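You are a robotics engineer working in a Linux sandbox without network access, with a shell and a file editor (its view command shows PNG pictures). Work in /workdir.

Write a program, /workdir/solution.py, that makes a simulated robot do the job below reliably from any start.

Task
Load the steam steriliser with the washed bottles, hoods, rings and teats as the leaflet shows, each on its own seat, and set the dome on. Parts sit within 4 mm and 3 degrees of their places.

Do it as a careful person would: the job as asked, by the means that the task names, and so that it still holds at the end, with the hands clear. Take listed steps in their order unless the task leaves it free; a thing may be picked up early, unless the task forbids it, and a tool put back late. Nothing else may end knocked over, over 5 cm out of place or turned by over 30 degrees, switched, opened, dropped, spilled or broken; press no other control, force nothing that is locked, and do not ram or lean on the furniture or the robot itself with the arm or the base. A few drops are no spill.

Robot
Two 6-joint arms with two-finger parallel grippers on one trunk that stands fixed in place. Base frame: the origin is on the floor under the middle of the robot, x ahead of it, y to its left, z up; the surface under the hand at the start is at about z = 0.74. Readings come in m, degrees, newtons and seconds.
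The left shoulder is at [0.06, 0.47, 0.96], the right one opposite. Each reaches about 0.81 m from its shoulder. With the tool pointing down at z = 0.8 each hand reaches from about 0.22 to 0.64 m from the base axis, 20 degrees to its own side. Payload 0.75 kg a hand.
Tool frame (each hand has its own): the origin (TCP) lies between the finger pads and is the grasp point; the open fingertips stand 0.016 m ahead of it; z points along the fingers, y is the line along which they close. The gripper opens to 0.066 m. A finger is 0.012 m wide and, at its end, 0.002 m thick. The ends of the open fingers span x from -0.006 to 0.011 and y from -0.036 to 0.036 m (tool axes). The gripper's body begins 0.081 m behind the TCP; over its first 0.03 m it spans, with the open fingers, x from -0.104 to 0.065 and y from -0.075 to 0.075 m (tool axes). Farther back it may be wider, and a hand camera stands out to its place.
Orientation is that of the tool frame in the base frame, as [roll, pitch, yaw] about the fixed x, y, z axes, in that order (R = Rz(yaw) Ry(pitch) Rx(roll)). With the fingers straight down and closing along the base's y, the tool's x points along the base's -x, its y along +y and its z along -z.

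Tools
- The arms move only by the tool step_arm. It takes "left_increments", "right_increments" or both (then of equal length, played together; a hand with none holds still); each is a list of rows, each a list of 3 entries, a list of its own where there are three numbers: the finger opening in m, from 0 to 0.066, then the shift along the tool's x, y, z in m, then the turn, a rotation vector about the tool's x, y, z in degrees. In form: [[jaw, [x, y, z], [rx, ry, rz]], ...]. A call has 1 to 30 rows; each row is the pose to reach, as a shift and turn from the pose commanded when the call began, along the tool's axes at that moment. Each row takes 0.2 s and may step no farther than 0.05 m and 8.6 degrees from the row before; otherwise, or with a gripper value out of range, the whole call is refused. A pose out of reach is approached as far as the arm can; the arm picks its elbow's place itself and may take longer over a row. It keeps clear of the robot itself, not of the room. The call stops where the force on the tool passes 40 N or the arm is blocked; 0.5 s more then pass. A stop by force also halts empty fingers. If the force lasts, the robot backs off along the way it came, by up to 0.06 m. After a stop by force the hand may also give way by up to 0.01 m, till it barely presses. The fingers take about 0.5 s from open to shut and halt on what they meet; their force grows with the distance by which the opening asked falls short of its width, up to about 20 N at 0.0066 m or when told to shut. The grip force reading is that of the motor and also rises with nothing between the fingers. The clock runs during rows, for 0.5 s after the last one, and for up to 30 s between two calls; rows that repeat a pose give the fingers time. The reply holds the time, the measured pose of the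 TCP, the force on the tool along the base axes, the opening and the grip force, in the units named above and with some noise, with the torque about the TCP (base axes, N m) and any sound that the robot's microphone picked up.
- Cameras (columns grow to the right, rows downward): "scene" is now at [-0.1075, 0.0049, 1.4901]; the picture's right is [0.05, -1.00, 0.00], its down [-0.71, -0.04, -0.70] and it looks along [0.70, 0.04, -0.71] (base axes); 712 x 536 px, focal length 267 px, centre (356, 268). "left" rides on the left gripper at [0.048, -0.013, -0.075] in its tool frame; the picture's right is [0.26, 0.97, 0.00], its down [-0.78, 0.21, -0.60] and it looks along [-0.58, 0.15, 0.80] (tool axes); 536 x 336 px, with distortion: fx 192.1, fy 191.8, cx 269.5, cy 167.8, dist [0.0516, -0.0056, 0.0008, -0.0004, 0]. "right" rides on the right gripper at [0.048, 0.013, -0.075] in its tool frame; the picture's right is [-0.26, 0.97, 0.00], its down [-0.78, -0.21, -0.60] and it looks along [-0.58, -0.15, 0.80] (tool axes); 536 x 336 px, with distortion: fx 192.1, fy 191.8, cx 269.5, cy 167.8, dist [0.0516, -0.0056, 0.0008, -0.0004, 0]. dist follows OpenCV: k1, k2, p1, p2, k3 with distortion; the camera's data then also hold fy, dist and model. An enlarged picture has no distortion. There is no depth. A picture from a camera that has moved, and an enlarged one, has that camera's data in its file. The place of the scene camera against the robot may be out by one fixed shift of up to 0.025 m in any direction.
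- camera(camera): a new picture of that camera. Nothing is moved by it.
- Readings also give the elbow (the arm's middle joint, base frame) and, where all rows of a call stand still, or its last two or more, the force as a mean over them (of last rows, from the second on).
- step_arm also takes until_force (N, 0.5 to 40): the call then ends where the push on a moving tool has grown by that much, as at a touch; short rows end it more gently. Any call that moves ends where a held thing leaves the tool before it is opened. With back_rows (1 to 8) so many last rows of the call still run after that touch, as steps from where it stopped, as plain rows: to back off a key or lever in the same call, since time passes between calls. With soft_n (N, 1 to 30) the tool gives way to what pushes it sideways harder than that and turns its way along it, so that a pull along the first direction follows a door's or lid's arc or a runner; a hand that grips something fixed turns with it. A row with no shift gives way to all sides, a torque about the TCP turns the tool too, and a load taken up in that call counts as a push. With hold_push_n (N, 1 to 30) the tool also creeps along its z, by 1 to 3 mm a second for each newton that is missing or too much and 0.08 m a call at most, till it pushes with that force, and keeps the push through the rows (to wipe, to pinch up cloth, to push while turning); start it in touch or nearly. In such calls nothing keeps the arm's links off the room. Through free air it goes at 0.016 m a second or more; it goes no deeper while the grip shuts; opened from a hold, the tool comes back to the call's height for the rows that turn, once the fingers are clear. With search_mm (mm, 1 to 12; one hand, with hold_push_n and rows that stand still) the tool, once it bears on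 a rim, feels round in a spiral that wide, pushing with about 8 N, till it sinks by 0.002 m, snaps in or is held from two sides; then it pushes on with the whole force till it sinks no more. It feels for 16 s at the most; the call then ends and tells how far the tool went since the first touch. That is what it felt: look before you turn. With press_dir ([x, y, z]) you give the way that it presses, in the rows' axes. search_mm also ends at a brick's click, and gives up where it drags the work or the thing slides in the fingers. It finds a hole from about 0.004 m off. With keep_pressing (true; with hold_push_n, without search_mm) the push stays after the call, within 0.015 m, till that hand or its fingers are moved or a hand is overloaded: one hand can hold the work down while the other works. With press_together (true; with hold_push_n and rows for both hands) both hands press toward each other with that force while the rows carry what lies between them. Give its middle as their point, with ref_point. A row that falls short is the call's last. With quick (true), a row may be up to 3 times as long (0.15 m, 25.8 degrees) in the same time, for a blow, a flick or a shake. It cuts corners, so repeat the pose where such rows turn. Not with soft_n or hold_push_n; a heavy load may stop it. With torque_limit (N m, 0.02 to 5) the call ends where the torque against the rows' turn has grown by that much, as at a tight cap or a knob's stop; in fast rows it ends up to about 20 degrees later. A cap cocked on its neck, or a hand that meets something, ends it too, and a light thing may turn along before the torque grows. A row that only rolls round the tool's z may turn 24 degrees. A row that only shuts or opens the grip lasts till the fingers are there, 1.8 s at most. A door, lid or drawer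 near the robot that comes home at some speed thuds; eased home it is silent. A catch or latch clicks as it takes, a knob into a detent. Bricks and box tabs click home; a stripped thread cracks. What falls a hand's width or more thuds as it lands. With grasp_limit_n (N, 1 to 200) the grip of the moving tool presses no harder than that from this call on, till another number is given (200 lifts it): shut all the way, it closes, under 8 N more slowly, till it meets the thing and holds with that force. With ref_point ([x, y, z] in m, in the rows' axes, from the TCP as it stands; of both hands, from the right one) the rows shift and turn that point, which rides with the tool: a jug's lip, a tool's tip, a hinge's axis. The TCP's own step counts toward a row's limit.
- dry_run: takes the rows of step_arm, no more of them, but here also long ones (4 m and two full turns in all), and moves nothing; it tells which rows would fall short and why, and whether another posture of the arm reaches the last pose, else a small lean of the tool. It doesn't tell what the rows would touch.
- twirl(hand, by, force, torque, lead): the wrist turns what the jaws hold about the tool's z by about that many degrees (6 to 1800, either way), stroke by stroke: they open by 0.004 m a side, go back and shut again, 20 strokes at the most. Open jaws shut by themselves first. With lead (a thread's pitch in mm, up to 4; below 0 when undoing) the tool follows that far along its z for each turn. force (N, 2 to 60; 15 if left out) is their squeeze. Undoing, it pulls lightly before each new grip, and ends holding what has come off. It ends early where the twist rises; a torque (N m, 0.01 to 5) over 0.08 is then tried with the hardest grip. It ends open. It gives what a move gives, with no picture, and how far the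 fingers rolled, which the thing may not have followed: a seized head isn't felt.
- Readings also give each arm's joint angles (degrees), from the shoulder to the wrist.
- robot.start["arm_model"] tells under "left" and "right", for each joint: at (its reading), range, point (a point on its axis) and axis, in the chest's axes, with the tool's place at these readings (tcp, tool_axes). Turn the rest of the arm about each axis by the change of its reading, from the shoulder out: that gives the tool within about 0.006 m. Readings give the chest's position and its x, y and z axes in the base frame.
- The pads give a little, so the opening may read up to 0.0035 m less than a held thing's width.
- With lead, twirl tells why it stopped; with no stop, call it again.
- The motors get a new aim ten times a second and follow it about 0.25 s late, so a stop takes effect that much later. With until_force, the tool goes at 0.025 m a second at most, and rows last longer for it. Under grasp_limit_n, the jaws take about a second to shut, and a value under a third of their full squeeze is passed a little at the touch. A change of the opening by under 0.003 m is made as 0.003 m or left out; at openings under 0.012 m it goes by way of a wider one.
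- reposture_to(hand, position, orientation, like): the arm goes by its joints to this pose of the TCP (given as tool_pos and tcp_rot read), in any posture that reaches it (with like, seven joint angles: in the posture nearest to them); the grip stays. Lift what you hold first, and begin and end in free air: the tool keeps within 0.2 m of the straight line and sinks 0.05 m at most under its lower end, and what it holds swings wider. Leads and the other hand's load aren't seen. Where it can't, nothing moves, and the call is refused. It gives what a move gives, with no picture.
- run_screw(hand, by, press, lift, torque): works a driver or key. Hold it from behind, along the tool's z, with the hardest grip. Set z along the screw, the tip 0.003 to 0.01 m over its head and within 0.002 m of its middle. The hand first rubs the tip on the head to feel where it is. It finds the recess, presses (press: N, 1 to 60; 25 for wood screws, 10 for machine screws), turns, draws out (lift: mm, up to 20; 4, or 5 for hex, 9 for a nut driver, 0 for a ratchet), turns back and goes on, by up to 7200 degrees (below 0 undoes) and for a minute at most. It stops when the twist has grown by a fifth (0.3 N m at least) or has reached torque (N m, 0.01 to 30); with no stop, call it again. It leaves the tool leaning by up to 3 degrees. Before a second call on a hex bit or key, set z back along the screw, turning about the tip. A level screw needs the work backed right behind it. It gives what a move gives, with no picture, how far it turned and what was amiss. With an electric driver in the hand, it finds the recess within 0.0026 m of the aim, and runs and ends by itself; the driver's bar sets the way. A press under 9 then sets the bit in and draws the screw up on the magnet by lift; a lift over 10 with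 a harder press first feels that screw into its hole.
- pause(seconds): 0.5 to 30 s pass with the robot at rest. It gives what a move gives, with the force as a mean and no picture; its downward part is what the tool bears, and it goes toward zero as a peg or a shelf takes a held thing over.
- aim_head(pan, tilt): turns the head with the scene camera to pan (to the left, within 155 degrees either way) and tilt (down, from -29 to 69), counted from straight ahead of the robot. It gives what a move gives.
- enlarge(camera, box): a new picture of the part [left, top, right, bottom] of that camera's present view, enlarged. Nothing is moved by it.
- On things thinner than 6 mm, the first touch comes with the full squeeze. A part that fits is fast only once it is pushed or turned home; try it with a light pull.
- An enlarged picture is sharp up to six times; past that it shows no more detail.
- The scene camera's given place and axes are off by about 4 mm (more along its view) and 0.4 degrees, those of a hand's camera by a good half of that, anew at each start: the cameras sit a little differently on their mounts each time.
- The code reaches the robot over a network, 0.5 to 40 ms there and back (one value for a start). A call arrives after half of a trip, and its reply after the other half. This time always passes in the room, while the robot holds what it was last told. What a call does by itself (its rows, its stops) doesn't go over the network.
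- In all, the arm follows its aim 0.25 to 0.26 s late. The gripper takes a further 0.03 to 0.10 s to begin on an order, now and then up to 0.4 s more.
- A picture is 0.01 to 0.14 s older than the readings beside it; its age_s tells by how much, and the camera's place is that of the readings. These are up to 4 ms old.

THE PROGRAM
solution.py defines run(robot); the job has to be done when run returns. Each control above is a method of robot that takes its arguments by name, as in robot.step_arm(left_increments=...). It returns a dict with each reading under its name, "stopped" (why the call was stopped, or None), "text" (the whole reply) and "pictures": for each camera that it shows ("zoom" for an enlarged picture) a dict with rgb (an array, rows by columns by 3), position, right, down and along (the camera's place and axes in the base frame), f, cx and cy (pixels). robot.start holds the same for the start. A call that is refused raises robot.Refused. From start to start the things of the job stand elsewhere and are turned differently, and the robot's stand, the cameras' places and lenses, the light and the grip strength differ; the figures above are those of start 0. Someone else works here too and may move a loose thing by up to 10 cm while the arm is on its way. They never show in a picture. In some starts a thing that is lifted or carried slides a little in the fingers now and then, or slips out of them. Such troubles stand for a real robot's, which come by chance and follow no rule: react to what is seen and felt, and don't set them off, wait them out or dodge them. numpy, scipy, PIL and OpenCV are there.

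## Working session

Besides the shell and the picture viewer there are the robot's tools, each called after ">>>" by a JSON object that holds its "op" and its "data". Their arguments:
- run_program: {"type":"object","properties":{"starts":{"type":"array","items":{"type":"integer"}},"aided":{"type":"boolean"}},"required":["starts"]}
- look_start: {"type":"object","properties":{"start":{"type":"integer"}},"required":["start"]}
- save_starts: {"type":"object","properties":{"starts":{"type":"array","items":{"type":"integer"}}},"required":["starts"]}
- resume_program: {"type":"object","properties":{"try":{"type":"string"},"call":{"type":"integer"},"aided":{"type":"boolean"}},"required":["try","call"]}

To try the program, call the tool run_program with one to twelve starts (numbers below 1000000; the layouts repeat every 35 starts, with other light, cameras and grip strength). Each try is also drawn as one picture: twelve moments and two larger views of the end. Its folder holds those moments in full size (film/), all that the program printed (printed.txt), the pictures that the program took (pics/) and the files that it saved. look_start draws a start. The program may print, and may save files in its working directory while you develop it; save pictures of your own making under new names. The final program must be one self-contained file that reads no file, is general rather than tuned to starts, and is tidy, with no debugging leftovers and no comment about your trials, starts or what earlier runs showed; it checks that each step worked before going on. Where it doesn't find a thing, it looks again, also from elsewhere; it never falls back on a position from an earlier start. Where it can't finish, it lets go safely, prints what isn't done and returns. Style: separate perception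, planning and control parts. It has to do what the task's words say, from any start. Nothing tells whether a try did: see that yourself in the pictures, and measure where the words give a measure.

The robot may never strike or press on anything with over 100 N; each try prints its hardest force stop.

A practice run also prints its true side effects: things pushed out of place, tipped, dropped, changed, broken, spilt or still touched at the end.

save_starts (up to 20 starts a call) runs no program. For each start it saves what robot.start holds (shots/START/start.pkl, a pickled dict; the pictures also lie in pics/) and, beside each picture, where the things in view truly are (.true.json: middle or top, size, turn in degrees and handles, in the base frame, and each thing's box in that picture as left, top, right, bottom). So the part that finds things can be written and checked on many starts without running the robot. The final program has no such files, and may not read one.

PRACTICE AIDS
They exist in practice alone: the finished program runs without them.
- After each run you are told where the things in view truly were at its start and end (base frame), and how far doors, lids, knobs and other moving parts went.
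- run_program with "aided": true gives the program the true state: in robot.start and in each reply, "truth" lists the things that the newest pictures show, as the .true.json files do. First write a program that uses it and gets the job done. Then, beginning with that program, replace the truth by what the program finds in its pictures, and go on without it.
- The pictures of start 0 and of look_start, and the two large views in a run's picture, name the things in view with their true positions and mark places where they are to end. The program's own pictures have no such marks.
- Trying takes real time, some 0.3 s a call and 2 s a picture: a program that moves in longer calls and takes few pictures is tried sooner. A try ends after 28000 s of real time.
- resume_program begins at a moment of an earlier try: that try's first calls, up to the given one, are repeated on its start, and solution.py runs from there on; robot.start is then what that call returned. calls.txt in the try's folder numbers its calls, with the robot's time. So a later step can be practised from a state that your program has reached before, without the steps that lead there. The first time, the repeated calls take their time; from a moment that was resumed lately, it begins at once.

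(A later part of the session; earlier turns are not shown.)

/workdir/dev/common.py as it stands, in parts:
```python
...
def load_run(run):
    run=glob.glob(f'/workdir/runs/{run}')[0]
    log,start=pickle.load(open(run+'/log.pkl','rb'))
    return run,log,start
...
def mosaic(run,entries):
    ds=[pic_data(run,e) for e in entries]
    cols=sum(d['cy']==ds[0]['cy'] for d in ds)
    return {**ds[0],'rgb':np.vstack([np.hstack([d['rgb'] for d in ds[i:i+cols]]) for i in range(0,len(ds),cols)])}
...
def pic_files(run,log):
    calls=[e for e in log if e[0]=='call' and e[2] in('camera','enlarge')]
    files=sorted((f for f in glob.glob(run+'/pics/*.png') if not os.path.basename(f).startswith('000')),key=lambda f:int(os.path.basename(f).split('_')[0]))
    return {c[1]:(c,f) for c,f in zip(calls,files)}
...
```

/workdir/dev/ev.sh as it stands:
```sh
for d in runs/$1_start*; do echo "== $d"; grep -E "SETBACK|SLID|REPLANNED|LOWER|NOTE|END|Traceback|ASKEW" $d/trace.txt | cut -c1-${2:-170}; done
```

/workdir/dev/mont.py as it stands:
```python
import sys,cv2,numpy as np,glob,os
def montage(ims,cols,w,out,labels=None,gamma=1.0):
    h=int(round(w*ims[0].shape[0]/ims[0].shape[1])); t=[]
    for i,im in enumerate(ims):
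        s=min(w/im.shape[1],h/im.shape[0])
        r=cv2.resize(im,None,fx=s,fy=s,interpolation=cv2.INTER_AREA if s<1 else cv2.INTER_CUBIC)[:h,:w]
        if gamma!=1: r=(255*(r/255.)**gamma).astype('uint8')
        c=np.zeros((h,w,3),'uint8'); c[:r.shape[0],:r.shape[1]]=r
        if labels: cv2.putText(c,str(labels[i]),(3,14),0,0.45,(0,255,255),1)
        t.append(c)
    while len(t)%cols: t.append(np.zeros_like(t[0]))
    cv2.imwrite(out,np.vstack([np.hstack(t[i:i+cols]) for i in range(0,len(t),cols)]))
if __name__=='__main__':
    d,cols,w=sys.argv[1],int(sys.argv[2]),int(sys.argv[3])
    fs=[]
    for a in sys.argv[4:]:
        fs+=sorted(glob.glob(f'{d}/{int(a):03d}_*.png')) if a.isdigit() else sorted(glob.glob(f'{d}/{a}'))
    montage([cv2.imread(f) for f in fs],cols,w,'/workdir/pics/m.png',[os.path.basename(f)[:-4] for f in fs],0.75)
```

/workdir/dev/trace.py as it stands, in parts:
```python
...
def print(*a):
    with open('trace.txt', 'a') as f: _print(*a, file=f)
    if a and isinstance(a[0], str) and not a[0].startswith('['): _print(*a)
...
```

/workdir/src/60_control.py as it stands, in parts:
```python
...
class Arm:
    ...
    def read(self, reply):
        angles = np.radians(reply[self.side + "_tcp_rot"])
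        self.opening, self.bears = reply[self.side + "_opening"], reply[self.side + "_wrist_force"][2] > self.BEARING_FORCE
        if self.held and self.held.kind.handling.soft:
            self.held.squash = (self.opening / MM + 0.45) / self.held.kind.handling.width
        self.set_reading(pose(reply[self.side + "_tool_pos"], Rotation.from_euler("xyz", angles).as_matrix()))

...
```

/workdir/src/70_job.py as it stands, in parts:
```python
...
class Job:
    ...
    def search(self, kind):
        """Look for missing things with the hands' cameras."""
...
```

>>> {"op": "run_program", "data": {"starts": [127,93,142,90]}}

```text
start 127: the program ran to its end; ended at 1169 s after 919 calls; force stops 0; side effects: none; picture: runs/038_start127/film.png
truly, at the start (base frame, m): steam steriliser middle [0.376, 0.1, 0.832], turned -90.0 degrees; purple washed hood middle [0.411, 0.517, 0.767], turned -88.0 degrees; purple washed ring middle [0.337, 0.514, 0.754], turned -88.0 degrees; purple washed bottle middle [0.496, 0.446, 0.79], turned 92.0 degrees; amber teat middle [0.269, 0.511, 0.765], turned -88.0 degrees; purple washed hood middle [0.414, 0.443, 0.767], turned -88.0 degrees; purple washed ring middle [0.34, 0.44, 0.754], turned -88.0 degrees; amber teat middle [0.272, 0.437, 0.765], turned -88.0 degrees; purple washed bottle middle [0.493, 0.52, 0.79], turned 92.0 degrees; purple washed bottle middle [0.499, 0.372, 0.79], turned 92.0 degrees; purple washed hood middle [0.417, 0.369, 0.767], turned -88.0 degrees; purple washed ring middle [0.343, 0.366, 0.754], turned -88.0 degrees; upper rack middle [0.296, -0.135, 0.762], turned -90.0 degrees; amber teat middle [0.275, 0.363, 0.765], turned -88.0 degrees; purple washed bottle middle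 [0.501, 0.298, 0.79], turned 92.0 degrees; purple washed hood middle [0.419, 0.295, 0.767], turned -88.0 degrees
truly, at the end (base frame, m): steam steriliser middle [0.376, 0.1, 0.832], turned -90.0 degrees; purple washed ring middle [0.377, 0.163, 0.912], turned -113.0 degrees; purple washed bottle middle [0.326, 0.049, 0.846], turned 132.0 degrees; amber teat middle [0.33, 0.146, 0.925], turned -78.0 degrees; purple washed hood middle [0.305, 0.1, 0.823], turned -123.0 degrees; purple washed ring middle [0.376, 0.036, 0.912], turned -78.0 degrees; amber teat middle [0.422, 0.054, 0.925], turned -43.0 degrees; purple washed ring middle [0.439, 0.101, 0.912], turned -98.0 degrees; upper rack middle [0.376, 0.101, 0.921], turned -90.0 degrees; amber teat middle [0.33, 0.054, 0.925], turned -107.0 degrees; purple washed bottle middle [0.325, 0.151, 0.846], turned 72.0 degrees; purple washed hood middle [0.377, 0.028, 0.823], turned -63.0 degrees; steriliser dome middle [0.377, 0.099, 0.893], turned -130.0 degrees; purple washed ring middle [0.312, 0.1, 0.912], turned -22.0 degrees; amber teat middle [0.421, 0.147, 0.925], turned -112.0 degrees; drying tray middle [0.385, 0.405, 0.757], turned -88.0 degrees
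Setback: put back for practice.
Setback: put back for practice.
Setback: moved for practice.
Setback: put back for practice.
Setback: put back for practice.
Setback: put back for practice.
Setback: put back for practice.
The steriliser is loaded and its dome is on.
END [919 1168s] real 1316

start 93: the program ran to its end; ended at 1145 s after 855 calls; force stops 0; side effects: none; picture: runs/038_start93/film.png
truly, at the start (base frame, m): steam steriliser middle [0.372, 0.1, 0.832], turned -90.0 degrees; purple washed hood middle [0.411, 0.516, 0.767], turned -90.0 degrees; purple washed ring middle [0.337, 0.516, 0.754], turned -90.0 degrees; purple washed bottle middle [0.493, 0.442, 0.79], turned 90.0 degrees; amber teat middle [0.269, 0.516, 0.765], turned -90.0 degrees; purple washed hood middle [0.411, 0.442, 0.767], turned -90.0 degrees; purple washed ring middle [0.337, 0.442, 0.754], turned -90.0 degrees; amber teat middle [0.269, 0.442, 0.765], turned -90.0 degrees; purple washed bottle middle [0.493, 0.516, 0.79], turned 90.0 degrees; purple washed bottle middle [0.493, 0.368, 0.79], turned 90.0 degrees; purple washed hood middle [0.411, 0.368, 0.767], turned -90.0 degrees; purple washed ring middle [0.337, 0.368, 0.754], turned -90.0 degrees; upper rack middle [0.288, -0.123, 0.762], turned -91.0 degrees; amber teat middle [0.269, 0.368, 0.765], turned -90.0 degrees; purple washed bottle middle [0.493, 0.294, 0.79], turned 90.0 degrees; purple washed hood middle [0.411, 0.294, 0.767], turned -90.0 degrees
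truly, at the end (base frame, m): steam steriliser middle [0.372, 0.1, 0.832], turned -90.0 degrees; purple washed hood middle [0.371, 0.029, 0.823], turned 178.0 degrees; purple washed ring middle [0.372, 0.163, 0.912], turned -104.0 degrees; amber teat middle [0.326, 0.147, 0.925], turned -140.0 degrees; purple washed ring middle [0.372, 0.038, 0.912], turned -80.0 degrees; amber teat middle [0.418, 0.147, 0.925], turned -45.0 degrees; purple washed bottle middle [0.321, 0.05, 0.846], turned 130.0 degrees; purple washed bottle middle [0.322, 0.152, 0.846], turned 65.0 degrees; purple washed ring middle [0.436, 0.099, 0.912], turned -100.0 degrees; upper rack middle [0.372, 0.101, 0.921], turned -90.0 degrees; amber teat middle [0.417, 0.054, 0.925], turned -58.0 degrees; purple washed hood middle [0.303, 0.1, 0.823], turned -89.0 degrees; steriliser dome middle [0.374, 0.1, 0.893], turned -90.0 degrees; purple washed ring middle [0.31, 0.101, 0.912], turned -26.0 degrees; amber teat middle [0.326, 0.056, 0.925], turned -105.0 degrees; drying tray middle [0.381, 0.405, 0.757], turned -90.0 degrees
Setback: put back for practice.
Setback: a loose thing is not seen where it was, and may be in the way.
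Setback: put back for practice.
Setback: moved for practice.
Setback: put back for practice.
Setback: put back for practice.
Setback: the left arm was stopped: stopped in row 24 (left hand): the held thing left the tool; the commanded pose is now the measured one.
Setback: put back for practice.
Setback: put back for practice.
The steriliser is loaded and its dome is on.
NOTE 523 stopped in row 24 (left hand): the held thing left the tool; the commanded pose is now the measured one []
END [855 1145s] real 1253

start 142: the program ran to its end; ended at 1162 s after 873 calls; force stops 0; side effects: none; picture: runs/038_start142/film.png
truly, at the start (base frame, m): steam steriliser middle [0.376, 0.05, 0.832], turned -90.0 degrees; purple washed hood middle [0.411, 0.466, 0.767], turned -90.0 degrees; purple washed ring middle [0.337, 0.466, 0.754], turned -90.0 degrees; purple washed bottle middle [0.493, 0.392, 0.79], turned 90.0 degrees; amber teat middle [0.269, 0.466, 0.765], turned -90.0 degrees; purple washed hood middle [0.411, 0.392, 0.767], turned -90.0 degrees; purple washed ring middle [0.337, 0.392, 0.754], turned -90.0 degrees; amber teat middle [0.269, 0.392, 0.765], turned -90.0 degrees; purple washed bottle middle [0.493, 0.466, 0.79], turned 90.0 degrees; purple washed bottle middle [0.493, 0.318, 0.79], turned 90.0 degrees; purple washed hood middle [0.411, 0.318, 0.767], turned -90.0 degrees; purple washed ring middle [0.337, 0.318, 0.754], turned -90.0 degrees; upper rack middle [0.296, -0.185, 0.762], turned -90.0 degrees; amber teat middle [0.269, 0.318, 0.765], turned -90.0 degrees; purple washed bottle middle [0.493, 0.244, 0.79], turned 90.0 degrees; purple washed hood middle [0.411, 0.244, 0.767], turned -90.0 degrees
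truly, at the end (base frame, m): steam steriliser middle [0.376, 0.05, 0.832], turned -90.0 degrees; purple washed hood middle [0.376, -0.023, 0.823], turned -6.0 degrees; purple washed ring middle [0.376, 0.111, 0.912], turned -111.0 degrees; purple washed bottle middle [0.325, -0.001, 0.846], turned 130.0 degrees; amber teat middle [0.33, 0.096, 0.925], turned -105.0 degrees; purple washed ring middle [0.312, 0.051, 0.912], turned -176.0 degrees; amber teat middle [0.328, 0.005, 0.925], turned -85.0 degrees; purple washed hood middle [0.305, 0.05, 0.823], turned -40.0 degrees; purple washed ring middle [0.375, -0.013, 0.912], turned -171.0 degrees; upper rack middle [0.376, 0.05, 0.921], turned 179.0 degrees; amber teat middle [0.421, 0.095, 0.925], turned -85.0 degrees; purple washed bottle middle [0.325, 0.101, 0.846], turned 75.0 degrees; steriliser dome middle [0.377, 0.05, 0.893], turned -81.0 degrees; purple washed ring middle [0.438, 0.048, 0.912], turned -97.0 degrees; amber teat middle [0.421, 0.003, 0.925], turned -91.0 degrees; drying tray middle [0.381, 0.355, 0.757], turned -90.0 degrees
Setback: put back for practice.
Setback: put back for practice.
Setback: moved for practice.
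Setback: put back for practice.
Setback: put back for practice.
Setback: put back for practice.
Setback: put back for practice.
The steriliser is loaded and its dome is on.
END [873 1162s] real 1296

start 90: the program ran to its end; ended at 917 s after 676 calls; force stops 0; side effects: none; picture: runs/038_start90/film.png
truly, at the start (base frame, m): steam steriliser middle [0.476, 0.05, 0.832], turned -90.0 degrees; purple washed hood middle [0.511, 0.466, 0.767], turned -90.0 degrees; purple washed ring middle [0.437, 0.466, 0.754], turned -90.0 degrees; purple washed bottle middle [0.593, 0.392, 0.79], turned 90.0 degrees; amber teat middle [0.369, 0.466, 0.765], turned -90.0 degrees; purple washed hood middle [0.511, 0.392, 0.767], turned -90.0 degrees; purple washed ring middle [0.437, 0.392, 0.754], turned -90.0 degrees; amber teat middle [0.369, 0.392, 0.765], turned -90.0 degrees; purple washed bottle middle [0.593, 0.466, 0.79], turned 90.0 degrees; purple washed bottle middle [0.593, 0.318, 0.79], turned 90.0 degrees; purple washed hood middle [0.511, 0.318, 0.767], turned -90.0 degrees; purple washed ring middle [0.437, 0.318, 0.754], turned -90.0 degrees; upper rack middle [0.396, -0.185, 0.762], turned -90.0 degrees; amber teat middle [0.369, 0.318, 0.765], turned -90.0 degrees; purple washed bottle middle [0.593, 0.244, 0.79], turned 90.0 degrees; purple washed hood middle [0.511, 0.244, 0.767], turned -90.0 degrees
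truly, at the end (base frame, m): steam steriliser middle [0.476, 0.05, 0.832], turned -90.0 degrees; purple washed hood middle [0.547, 0.049, 0.823], turned -97.0 degrees; purple washed ring middle [0.335, 0.22, 0.759], turned -156.0 degrees; purple washed bottle middle [0.526, 0.101, 0.846], turned 60.0 degrees; amber teat middle [0.369, 0.466, 0.765], turned -90.0 degrees; purple washed hood middle [0.476, -0.021, 0.823], turned -49.0 degrees; purple washed ring middle [0.477, 0.113, 0.912], turned -160.0 degrees; amber teat middle [0.369, 0.392, 0.765], turned -90.0 degrees; purple washed bottle middle [0.527, -0.002, 0.846], turned 101.0 degrees; purple washed bottle middle [0.424, -0.001, 0.846], turned 115.0 degrees; purple washed hood middle [0.475, 0.122, 0.823], turned -132.0 degrees; purple washed ring middle [0.54, 0.051, 0.912], turned -75.0 degrees; upper rack middle [0.477, 0.051, 0.921], turned 180.0 degrees; amber teat middle [0.369, 0.318, 0.765], turned -90.0 degrees; purple washed bottle middle [0.426, 0.102, 0.846], turned 76.0 degrees; purple washed hood middle [0.404, 0.051, 0.823], turned -35.0 degrees
Setback: put back for practice.
Setback: put back for practice.
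Setback: put back for practice.
Setback: put back for practice.
Setback: the left arm was stopped: stopped in row 27 (left hand): the held thing left the tool; the commanded pose is now the measured one.
Setback: a loose thing is not seen where it was, and may be in the way.
Setback: the ring is not where it was.
Setback: the ring is not where it was.
Setback: the ring is not where it was.
Setback: the ring is not where it was.
Setback: the ring is not where it was.
Setback: the ring is not where it was.
Setback: the ring is not where it was.
Not done: 1 x ring, 4 x teat, 1 x dome
NOTE 565 stopped in row 27 (left hand): the held thing left the tool; the commanded pose is now the measured one []
END [676 917s] real 906
```

```bash
cd /workdir && bash dev/ev.sh 038 | grep -v "put back for" | cut -c1-150; awk -F'[][ ]' '$2>=555 && $2<=600' runs/038_start90/trace.txt | cut -c1-230; ls runs/038_start90/ | tail -22 | tr '\n' ' '
```

```text
== runs/038_start127
[41 76s] NOTE put back hood (2.0 2.3 0.4 0.4) [0.4162 0.5127 0.7441]
[215 314s] NOTE put back bottle (2.4 3.1 0.5 0.5) [0.4983 0.5151 0.7434]
[246 349s]   inhand bottle True SLID sup 0.27 chi 0.4 (-0.3 -0.5 0.0 0.3 -0.1 -0.1) sup 0.77 chi 0.8 (-1.6 0.5 5.5 -0.2 -2.9 0.1) n 70 sq 1.000
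[372 503s] NOTE SHOVE [ 0.3009 -0.1396  0.7397] -> [ 0.2461 -0.07    0.7397]
[378 520s] SETBACK moved for practice
[404 544s] NOTE lifted at [ 0.2997 -0.0951  0.7753] tilt 0.1
[414 561s] NOTE put back rack (1.8 2.2 0.4 0.2) [ 0.3013 -0.0953  0.7403]
[441 592s] NOTE lifted at [ 0.3037 -0.0962  0.7721] tilt 0.5
[501 666s] NOTE put back ring (1.1 1.9 0.2 0.4) [0.3449 0.4358 0.7441]
[670 881s] NOTE put back teat (1.3 2.2 0.1 0.0) [0.277  0.4334 0.7433]
[841 1101s] NOTE put back dome (1.7 1.3 0.2 40.3) [ 0.4893 -0.2709  0.7394]
END [919 1168s] real 1316
== runs/038_start142
[37 77s] NOTE put back hood (1.0 1.9 0.2 0.2) [0.3973 0.4635 0.7442]
[189 294s] NOTE put back bottle (1.8 0.9 0.2 0.0) [0.48   0.4637 0.7441]
[359 504s] NOTE SHOVE [ 0.2846 -0.1891  0.7397] -> [ 0.235  -0.12    0.7397]
[364 518s] SETBACK moved for practice
[372 518s] SURVEY 20 ste 0.80/0.80 0.1|tra 0.96/0.87 1.9|dom 0.96/0.97 0.0|rac 0.02/0.12 10.6 ASKEW (10.6 0.9 11.6 1.9)|GONE|rin 0.92/0.92 0.0|rin 0.9
[388 547s] NOTE lifted at [ 0.2961 -0.1793  0.7736] tilt 0.4
[397 566s] NOTE put back rack (1.6 2.3 0.4 89.8) [ 0.3    -0.183   0.7398]
[421 592s] NOTE lifted at [ 0.3007 -0.182   0.7729] tilt 0.1
[473 663s] NOTE put back ring (1.2 2.0 0.3 0.3) [0.3236 0.388  0.7445]
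[621 867s] NOTE put back teat (0.9 1.8 0.3 0.4) [0.2552 0.2404 0.7443]
[791 1091s] NOTE put back dome (2.7 2.0 0.4 0.1) [ 0.4762 -0.3171  0.7395]
END [873 1162s] real 1296
== runs/038_start90
[34 67s] NOTE put back hood (1.1 1.0 0.2 0.2) [0.5201 0.4837 0.7441]
[104 162s]   inhand hood True SLID sup 0.50 chi 1.0 (-0.4 0.4 -0.3 -0.0 0.4 0.0) sup 0.84 chi 0.6 (1.0 0.2 -1.0 -0.4 5.0 0.4) n 42 sq 1.000
[200 291s] NOTE put back bottle (0.1 0.8 0.4 0.2) [0.6028 0.4848 0.7442]
[371 504s] NOTE lifted at [ 0.4111 -0.1666  0.7719] tilt 0.2
[381 524s] NOTE put back rack (1.2 1.7 0.2 90.2) [ 0.4095 -0.1674  0.7397]
[403 551s] NOTE lifted at [ 0.4079 -0.1686  0.7702] tilt 0.1
[453 618s] NOTE put back ring (0.8 1.7 0.1 0.5) [0.4471 0.2609 0.744 ]
[565 762s] SETBACK the left arm was stopped: stopped in row 27 (left hand): the held thing left the tool; the commanded pose is now the measured one
[577 779s] SETBACK a loose thing is not seen where it was, and may be in the way
[590 796s] SETBACK the ring is not where it was
[604 815s] SETBACK the ring is not where it was
[618 834s] SETBACK the ring is not where it was
[632 853s] SETBACK the ring is not where it was
[646 872s] SETBACK the ring is not where it was
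[660 891s] SETBACK the ring is not where it was
[674 910s] SETBACK the ring is not where it was
NOTE 565 stopped in row 27 (left hand): the held thing left the tool; the commanded pose is now the measured one []
END [676 917s] real 906
== runs/038_start93
[32 59s]   inhand hood True SLID sup 0.47 chi 0.9 (-0.3 -0.3 0.4 0.3 0.1 0.0) sup 0.76 chi 0.5 (-0.4 -0.2 0.8 0.6 3.0 -0.0) n 34 sq 1.000
[37 72s] NOTE put back hood (0.6 2.4 0.1 5.5) [0.4152 0.5153 0.7439]
[58 98s]   inhand hood True SLID sup 0.53 chi 0.4 (0.3 -0.0 0.1 0.1 0.3 -0.0) sup 0.69 chi 0.5 (0.5 0.0 1.0 -0.1 4.3 0.0) n 34 sq 1.000
[78 130s] SETBACK a loose thing is not seen where it was, and may be in the way
[210 307s] NOTE put back bottle (1.5 0.6 0.2 0.0) [0.5001 0.2934 0.7409]
[363 498s] NOTE SHOVE [ 0.2939 -0.1238  0.7396] -> [ 0.2427 -0.07    0.7396]
[369 514s] SETBACK moved for practice
[377 514s] SURVEY 20 ste 0.81/0.81 0.0|tra 0.59/0.59 0.1|dom 0.95/0.95 0.0|rac 0.02/0.10 9.3 ASKEW (9.3 0.7 12.5 0.8)|GONE|rin 0.92/0.92 0.0|rin 0.90/
[390 537s] NOTE lifted at [ 0.2996 -0.1286  0.774 ] tilt 0.4
[400 554s] NOTE put back rack (0.9 2.3 0.2 0.0) [ 0.3006 -0.1269  0.7407]
[423 585s] NOTE lifted at [ 0.3016 -0.1267  0.7701] tilt 0.9
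[470 655s] NOTE put back ring (1.1 1.0 0.2 0.3) [0.3413 0.441  0.744 ]
[523 728s] SETBACK the left arm was stopped: stopped in row 24 (left hand): the held thing left the tool; the commanded pose is now the measured one
[616 854s] NOTE put back teat (1.1 1.4 0.5 0.0) [0.2738 0.367  0.7435]
[779 1075s] NOTE put back dome (2.7 1.6 0.4 0.1) [ 0.4907 -0.2672  0.7387]
NOTE 523 stopped in row 24 (left hand): the held thing left the tool; the commanded pose is now the measured one []
END [855 1145s] real 1253
[555 747s]   travel l True sigma 0.9 left (-1.5 2.0 -24.7 0.4 0.0 -0.4)
[556 747s]   orient l True sup 0.65 n 81 chi 0.6 (-0.0 0.2 0.3 0.0 -0.0 0.0) sd (0.3 0.4 0.4 0.2 0.1 0.1)
[557 748s]   bring 1 calls, z 51.9 left (0.2 -0.5 1.0 -0.1 -0.2 0.4) F [6.0, -0.5, -3.5] jaw 58.6
[559 751s]   bring 2 calls, z 26.8 left (-0.7 0.2 -0.2 0.1 0.1 -0.2) F [4.8, -0.4, -4.5] jaw 58.6
[560 751s]   orient l True sup 0.62 n 72 chi 0.5 (0.1 -0.1 0.1 0.0 -0.0 0.0) sd (0.2 0.3 0.3 0.2 0.1 0.1)
[560 751s]   refit ring   True sup 0.93 n 90 chi 0.4 (-0.2 -0.1 0.3 0.0 0.0 0.0) sd (0.1 0.2 0.2)
[561 753s]   jaw 0 {'grasp_limit_n': 12} -> 0.0443 9.9
[563 755s]   orient l True sup 0.66 n 73 chi 0.6 (-0.2 0.1 0.1 0.0 -0.0 0.0) sd (0.2 0.3 0.3 0.2 0.1 0.1)
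[563 755s]   inhand ring True  sup 0.97 chi 0.5 (-0.0 0.1 -0.1 -0.1 -0.4 0.0) sup 0.97 chi 0.1 (-0.0 0.1 -0.1 -0.1 -0.5 0.0) n 76 sq 1.000
[564 755s]   carrier rac* 0.81/0.81 0.1 (-0.1 -0.0 0.0 0.0 0.0 -0.0)
[565 762s] SETBACK the left arm was stopped: stopped in row 27 (left hand): the held thing left the tool; the commanded pose is now the measured one
[566 763s]   jaw 0.058499999999999996 {} -> 0.0588 0.0
[567 769s]   travel l True sigma 1.7 left (5.5 -3.9 5.3 0.3 -1.0 -1.0)
[575 769s] SURVEY 20 ste 0.87/0.88 0.1|tra 0.88/0.68 0.0|dom 0.94/0.94 0.0|rac* 0.81/0.81 0.0|rin* 0.89/0.85 0.1|rin* 0.88/0.87 0.1|rin* 0.87/0.84 0.1|tea 0.71/0.73 0.0|tea 0.64/0.66 0.0|tea 0.67/0.69 0.1|tea 0.60/0.60 0.1
[575 769s] PICK ring left tilt 30 yaws -80 -65 (0.622 0.174 0.740) -> (0.425 0.068 0.902)
[576 779s]   travel l True sigma 1.1 left (3.9 4.2 -147.5 -0.2 0.4 -0.5)
[577 779s]   orient l True sup 0.76 n 453 chi 0.6 (-0.3 -0.4 -0.2 0.0 -0.0 0.0) sd (0.3 0.2 0.4 0.1 0.1 0.1)
[577 779s] SETBACK a loose thing is not seen where it was, and may be in the way
[578 785s]   travel l True sigma 1.6 left (-1.3 -1.1 0.9 0.7 -0.8 0.1)
[586 785s] SURVEY 20 ste 0.88/0.88 0.1|tra 0.87/0.71 0.0|dom 0.94/0.94 0.0|rac* 0.81/0.80 0.1|rin* 0.89/0.85 0.0|rin* 0.88/0.87 0.1|rin* 0.87/0.84 0.1|tea 0.72/0.74 0.0|tea 0.65/0.66 0.0|tea 0.67/0.68 0.0|tea 0.62/0.62 0.0|rin 0.6
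[586 785s] PICK ring left tilt 30 yaws -80 -65 (0.622 0.174 0.740) -> (0.425 0.068 0.902)
[587 794s]   travel l True sigma 1.0 left (-0.1 4.5 -144.8 0.1 0.3 -0.5)
[588 794s]   orient l True sup 0.75 n 432 chi 0.5 (-0.1 -0.1 -0.0 0.0 -0.0 -0.0) sd (0.3 0.2 0.3 0.0 0.1 0.1)
[589 796s]   travel l True sigma 1.0 left (1.2 7.8 -70.8 0.0 0.1 0.8)
[590 796s]   orient l True sup 0.69 n 303 chi 0.9 (0.3 0.5 0.4 0.0 0.0 -0.0) sd (0.3 0.3 0.3 0.0 0.1 0.1)
[590 796s]   refit ring   False sup 0.00 n 0 chi 0.1 (-0.2 0.1 -0.0 0.0 0.0 0.0) sd (2.0 2.4 0.8)
[590 796s] SETBACK the ring is not where it was
[592 804s]   travel l True sigma 1.6 left (4.3 -2.3 5.8 0.6 -0.5 0.3)
[600 804s] SURVEY 20 ste 0.88/0.88 0.1|tra 0.87/0.69 0.0|dom 0.94/0.94 0.0|rac* 0.81/0.81 0.0|rin* 0.88/0.85 0.0|rin* 0.88/0.87 0.0|rin* 0.87/0.84 0.0|tea 0.72/0.74 0.0|tea 0.65/0.66 0.0|tea 0.71/0.70 0.0|tea 0.62/0.62 0.0|rin 0.6
[600 804s] PICK ring left tilt 30 yaws -80 -65 (0.622 0.174 0.740) -> (0.425 0.068 0.902)
NOTE 565 stopped in row 27 (left hand): the held thing left the tool; the commanded pose is now the measured one []
v508.jpg v514.jpg v519.jpg v521.jpg v523.jpg v528.jpg v534.jpg v537.jpg v542.jpg v545.jpg v547.jpg v549.jpg v554.jpg v560.jpg v563.jpg v590.jpg v604.jpg v618.jpg v632.jpg v646.jpg v660.jpg v674.jpg 
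```

View /workdir/runs/038_start90/film.png

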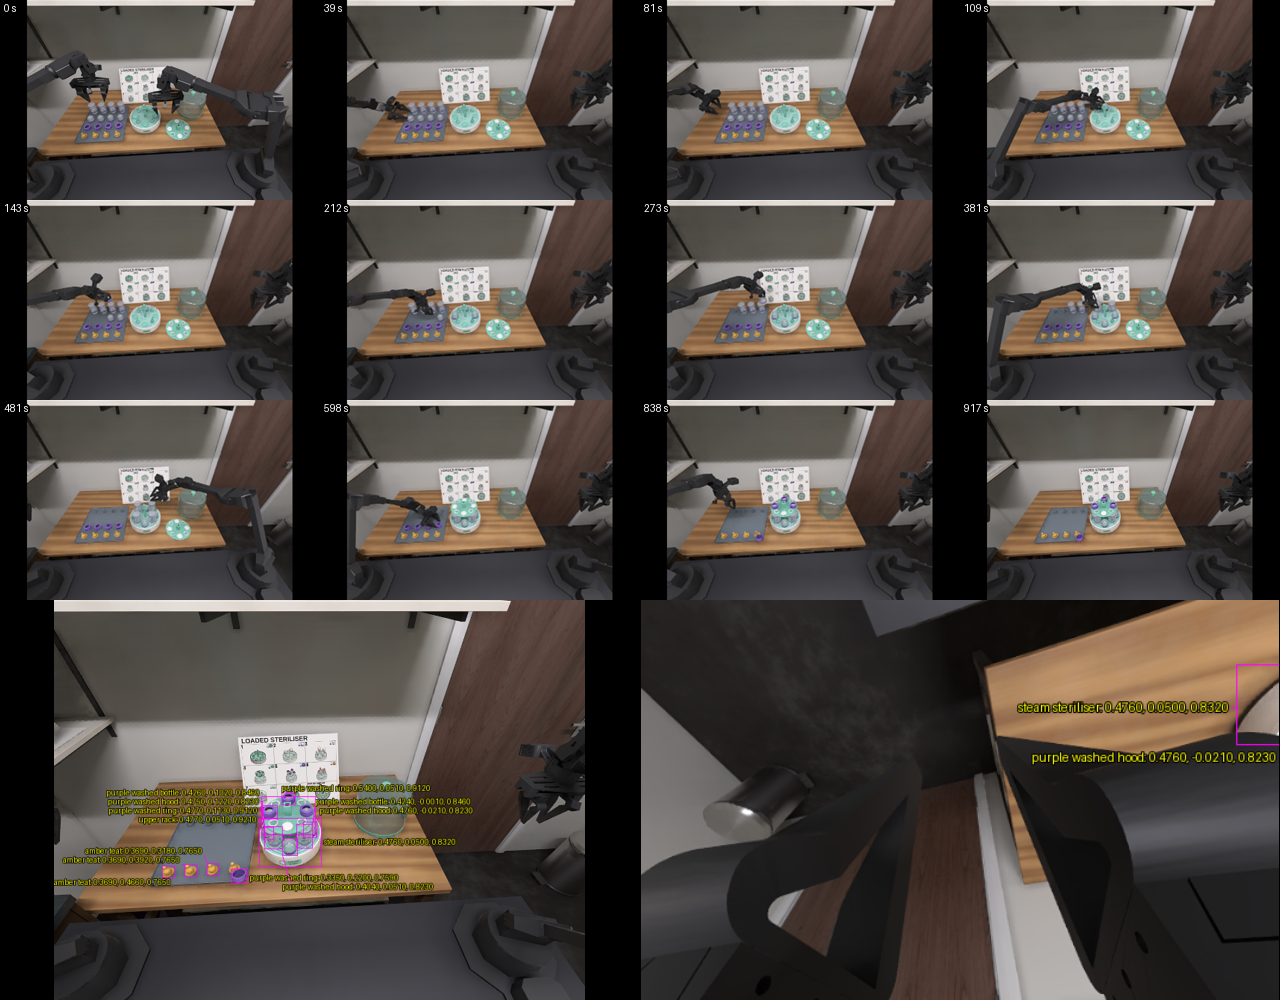

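```bash
cd /workdir && python3 - <<'E'
exec(open('/workdir/dev/common.py').read())
im=cv2.imread('runs/038_start90/s600.jpg'); print(im.shape)
run,log,start=load_run('038_start90')
P=pic_files(run,log)
es=[e for e in log if e[0]=='call' and 593<=e[1]<=600]
m=mosaic(run,es)['rgb'][:,:,::-1]
cv2.imwrite('pics/m1.png',np.hstack([cv2.resize(x[300:950,300:1400],None,fx=.9,fy=.9) for x in (im,m)]))
print(m.shape)
E
```

```text
(1072, 2848, 3)Traceback (most recent call last):
  File "<stdin>", line 6, in <module>
  File "<string>", line 15, in mosaic
  File "<string>", line 12, in pic_data
IndexError: list index out of range
```

View /workdir/pics/m1.png

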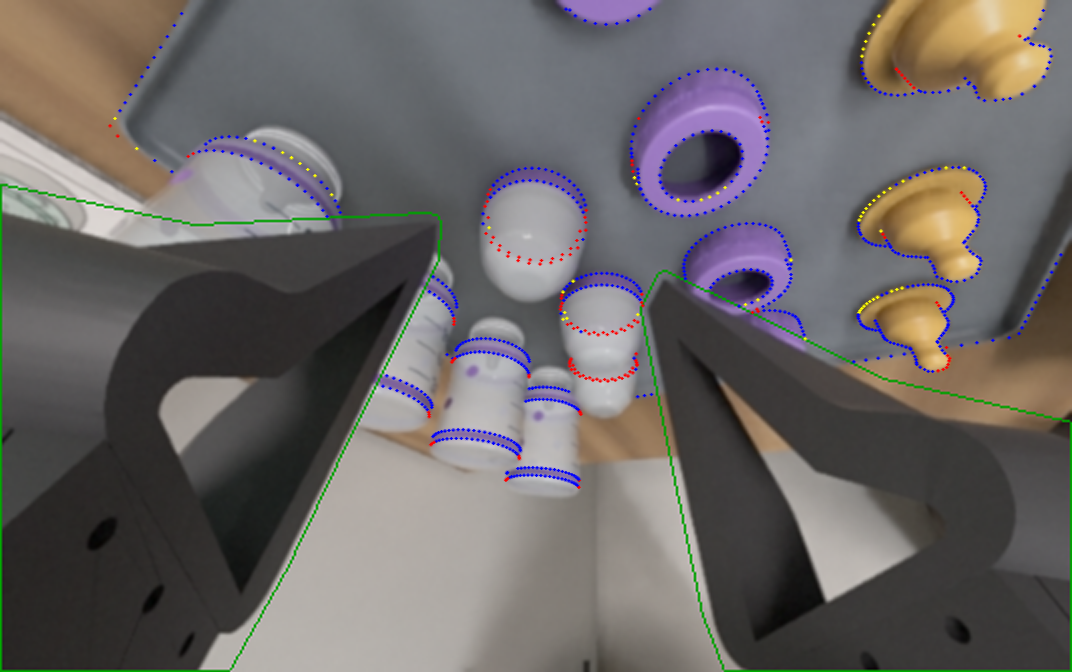

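```bash
cd /workdir && ls runs/038_start90/pics | wc -l; ls runs/038_start90/pics | tail -3; python3 - <<'E'
import cv2
im=cv2.imread('runs/038_start90/s600.jpg'); print(im.shape)
cv2.imwrite('pics/m2.png',cv2.resize(im[200:850,650:1500],None,fx=1.6,fy=1.6,interpolation=cv2.INTER_CUBIC))
E
```

```text
656
721_left.png
723_left.json
723_left.png
(1072, 2848, 3)
```

View /workdir/pics/m2.png

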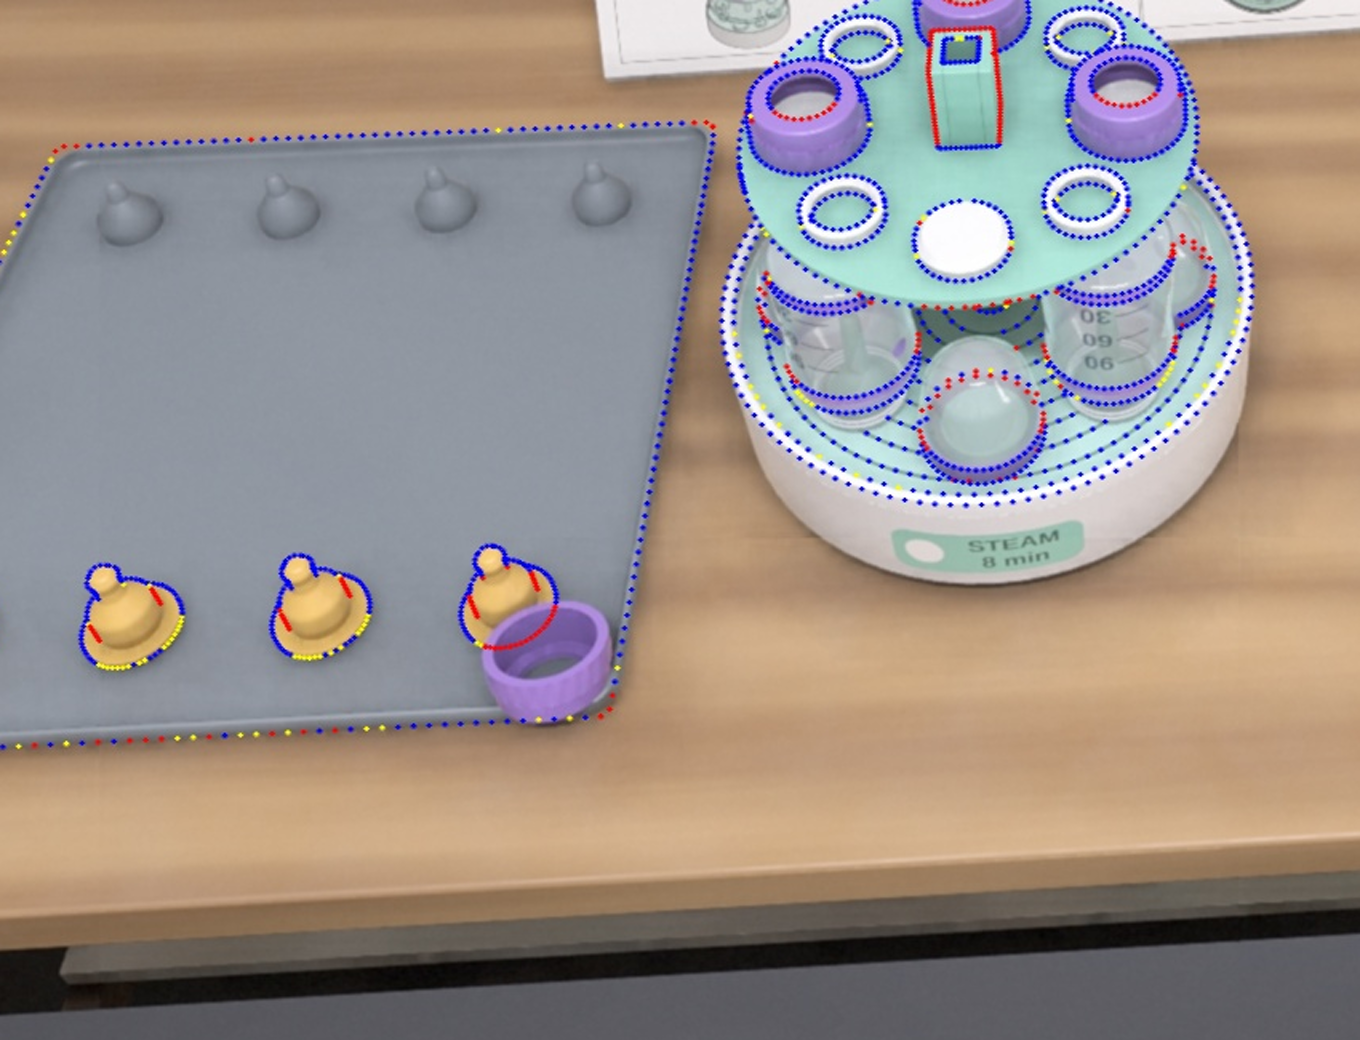

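```bash
cd /workdir && python3 - <<'E'
import glob,pickle,numpy as np,re,os
np.set_printoptions(precision=3,suppress=True)
n=0
for d in sorted(glob.glob('runs/0*_start*')):
    p=d+'/printed.txt'
    if not os.path.exists(p): continue
    txt=open(p).read(); calls=sum(1 for _ in open(d+'/calls.txt'))
    if calls>450: n+=1
    if 'left the tool' in txt or 'not seen in the hand' in txt:
        info=''
        if os.path.exists(d+'/trace.txt'):
            last=''
            for l in open(d+'/trace.txt'):
                if ' PICK ' in l: last=l.split('PICK ')[1].strip()[:70]
                if 'SETBACK' in l and ('left the tool' in l or 'not seen in the hand' in l): info+='\n      '+l.split('SETBACK')[0]+(re.search(r'row \d+',l).group() if 'row' in l else 'notseen')+' '+last
        print(d,calls,'OK' if 'is loaded' in txt else 'FAIL',info)
print(n)
E
```

```text
runs/028_start52 594 OK 
      [532 702s] row 20 dome right tilt 44 yaws 40 60 (0.490 -0.319 0.740) -> (0.382 0.046 0.8
runs/029_start77 279 FAIL 
      [64 99s] row 11 hood left tilt 20 yaws -40 -160 (0.414 0.448 0.744) -> (0.450 0.106 0.
runs/031_start85 697 OK 
      [277 386s] row 7 rack left tilt 37 yaws -91 -90 (0.352 -0.153 0.740) -> (0.437 0.090 0.
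runs/031_start88 657 OK 
      [103 151s] row 4 hood left tilt 37 yaws -60 -0 (0.429 0.282 0.744) -> (0.314 0.093 0.80
runs/034_start126 914 OK 
      [557 726s] notseen teat left tilt 30 yaws 30 -34 (0.413 0.381 0.744) -> (0.565 0.087 0.90
      [644 833s] notseen teat left tilt 10 yaws -40 -122 (0.413 0.233 0.744) -> (0.471 0.084 0.
runs/034_start21 926 OK 
      [602 786s] notseen teat left tilt 30 yaws 20 -38 (0.431 0.307 0.744) -> (0.579 0.086 0.90
      [637 834s] notseen teat left tilt 30 yaws 20 -39 (0.431 0.309 0.744) -> (0.579 0.086 0.90
      [717 939s] notseen teat left tilt 20 yaws 5 31 (0.431 0.234 0.744) -> (0.488 0.093 0.904)
      [750 984s] notseen teat left tilt 20 yaws 5 31 (0.431 0.236 0.744) -> (0.488 0.093 0.904)
runs/034_start91 705 OK 
      [580 771s] row 11 dome right tilt 30 yaws 20 34 (0.632 -0.327 0.740) -> (0.413 -0.177 0.
runs/038_start90 676 FAIL 
      [565 762s] row 27 ring left tilt 10 yaws 45 -55 (0.446 0.483 0.744) -> (0.425 0.068 0.90
runs/038_start93 855 OK 
      [523 728s] row 24 ring left tilt 0 yaws -45 -55 (0.341 0.367 0.744) -> (0.440 0.100 0.90
68
```

```bash
cd /workdir && python3 - <<'E'
import glob,pickle,numpy as np,re,os
np.set_printoptions(precision=3,suppress=True)
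for d,n in (('028_start52',532),('029_start77',64),('031_start85',277),('031_start88',103),('034_start91',580),('038_start90',565),('038_start93',523)):
    log,start=pickle.load(open(f'runs/{d}/log.pkl','rb'))
    calls={e[1]:e for e in log if e[0]=='call'}
    e=calls[n]; side=[k for k in e[3] if 'incre' in k][0][:-11]
    prev=max(k for k in calls if k<n and side+'_tool_pos' in calls[k][4])
    g=max(k for k in calls if k<n and 'grasp_limit_n' in calls[k][3])
    print(d,n,'rows',len(e[3][side+'_increments']),e[4]['stopped'][:20],'gripped',g,calls[g][4]['clock'],calls[g][4][side+'_tool_pos'],'from',calls[prev][4][side+'_tool_pos'],calls[prev][4]['clock'],'at',e[4][side+'_tool_pos'],e[4]['clock'],e[4][side+'_opening'])
    print('    ',[l for l in e[4]['text'].splitlines() if 'ound' in l or 'thud' in l])
E
awk -F'[][ ]' '$2>=523 && $2<=536' runs/038_start93/trace.txt | cut -c1-200; cat runs/029_start77/printed.txt | cut -c1-200 | head -20
```

```text
028_start52 532 rows 20 stopped in row 20 (r gripped 531 697.2 [0.4795, -0.307, 0.919] from [0.4795, -0.307, 0.919] 697.2 at [0.4819, -0.3136, 1.0748] 702.0 0.0
     ['heard: thud']
029_start77 64 rows 25 stopped in row 11 (l gripped 58 86.5 [0.4104, 0.4352, 0.7775] from [0.4349, 0.0596, 0.8957] 94.7 at [0.4173, 0.22, 0.8533] 98.7 0.0166
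     []
031_start85 277 rows 8 stopped in row 7 (le gripped 276 383.6 [0.3459, -0.1345, 0.7802] from [0.3459, -0.1345, 0.7802] 383.6 at [0.3462, -0.1345, 0.8145] 386.1 0.0
     []
031_start88 103 rows 8 stopped in row 4 (le gripped 97 141.6 [0.4218, 0.2996, 0.7808] from [0.2981, 0.1096, 0.9665] 148.8 at [0.2986, 0.106, 0.9367] 150.6 0.0284
     ['heard: thud']
034_start91 580 rows 11 stopped in row 11 (r gripped 579 767.5 [0.6359, -0.3076, 0.921] from [0.6359, -0.3076, 0.921] 767.5 at [0.6365, -0.3084, 0.9836] 771.1 0.0
     []
038_start90 565 rows 29 stopped in row 27 (l gripped 561 753.2 [0.4386, 0.4678, 0.7681] from [0.4398, 0.4679, 0.7829] 754.9 at [0.4168, 0.0643, 0.9804] 761.7 0.0229
     ['heard: thud']
038_start93 523 rows 24 stopped in row 24 (l gripped 519 719.4 [0.3384, 0.3659, 0.7669] from [0.3393, 0.3657, 0.7806] 721.1 at [0.438, 0.0965, 0.9761] 727.9 0.0264
     []
[523 728s] SETBACK the left arm was stopped: stopped in row 24 (left hand): the held thing left the tool; the commanded pose is now the measured one
[524 729s]   jaw 0.058499999999999996 {} -> 0.0583 0.1
[525 735s]   travel l True sigma 1.5 left (2.0 -1.6 5.1 1.3 0.3 -0.4)
[533 735s] SURVEY 20 ste 0.79/0.81 0.1|tra 0.59/0.57 0.1|dom 0.95/0.95 0.0|rin 0.93/0.93 0.0|rin 0.91/0.90 0.0|rin* 0.86/0.82 0.0|tea 0.76/0.77 0.0|tea 0.70/0.71 0.0|tea 0.64/0.67 0.0|tea 0.64/0.67 0.
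[533 735s] PICK ring left tilt 10 yaws -120 -55 (0.342 0.293 0.744) -> (0.314 0.100 0.902)
[534 745s]   travel l True sigma 1.1 left (1.6 5.4 -76.9 -0.3 0.2 0.6)
[535 745s]   orient l True sup 0.61 n 510 chi 1.4 (-0.5 -0.6 -0.0 -0.1 -0.3 -0.0) sd (0.3 0.2 0.2 0.1 0.1 0.1)
[536 747s]   travel l True sigma 0.8 left (1.0 5.3 -40.5 0.1 0.5 0.9)
NOTE 523 stopped in row 24 (left hand): the held thing left the tool; the commanded pose is now the measured one []
Setback: the steriliser is not where it was.
Setback: the left arm was stopped: stopped in row 11 (left hand): the held thing left the tool; the commanded pose is now the measured one.
Setback: there is no way to bring a hood to its seat.
Setback: a hood is not to be found.
Setback: there is no way to bring a hood to its seat.
Setback: there is no way to bring a hood to its seat.
Setback: there is no way to bring a hood to its seat.
Setback: there is no way to bring a hood to its seat.
Setback: there is no way to bring a hood to its seat.
Setback: there is no way to bring a hood to its seat.
Setback: there is no way to bring a hood to its seat.
Not done: 1 x hood, 4 x bottle, 1 x rack, 4 x ring, 4 x teat, 1 x dome
NOTE 64 stopped in row 11 (left hand): the held thing left the tool; the commanded pose is now the measured one []
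END [279 292s] real 415
```

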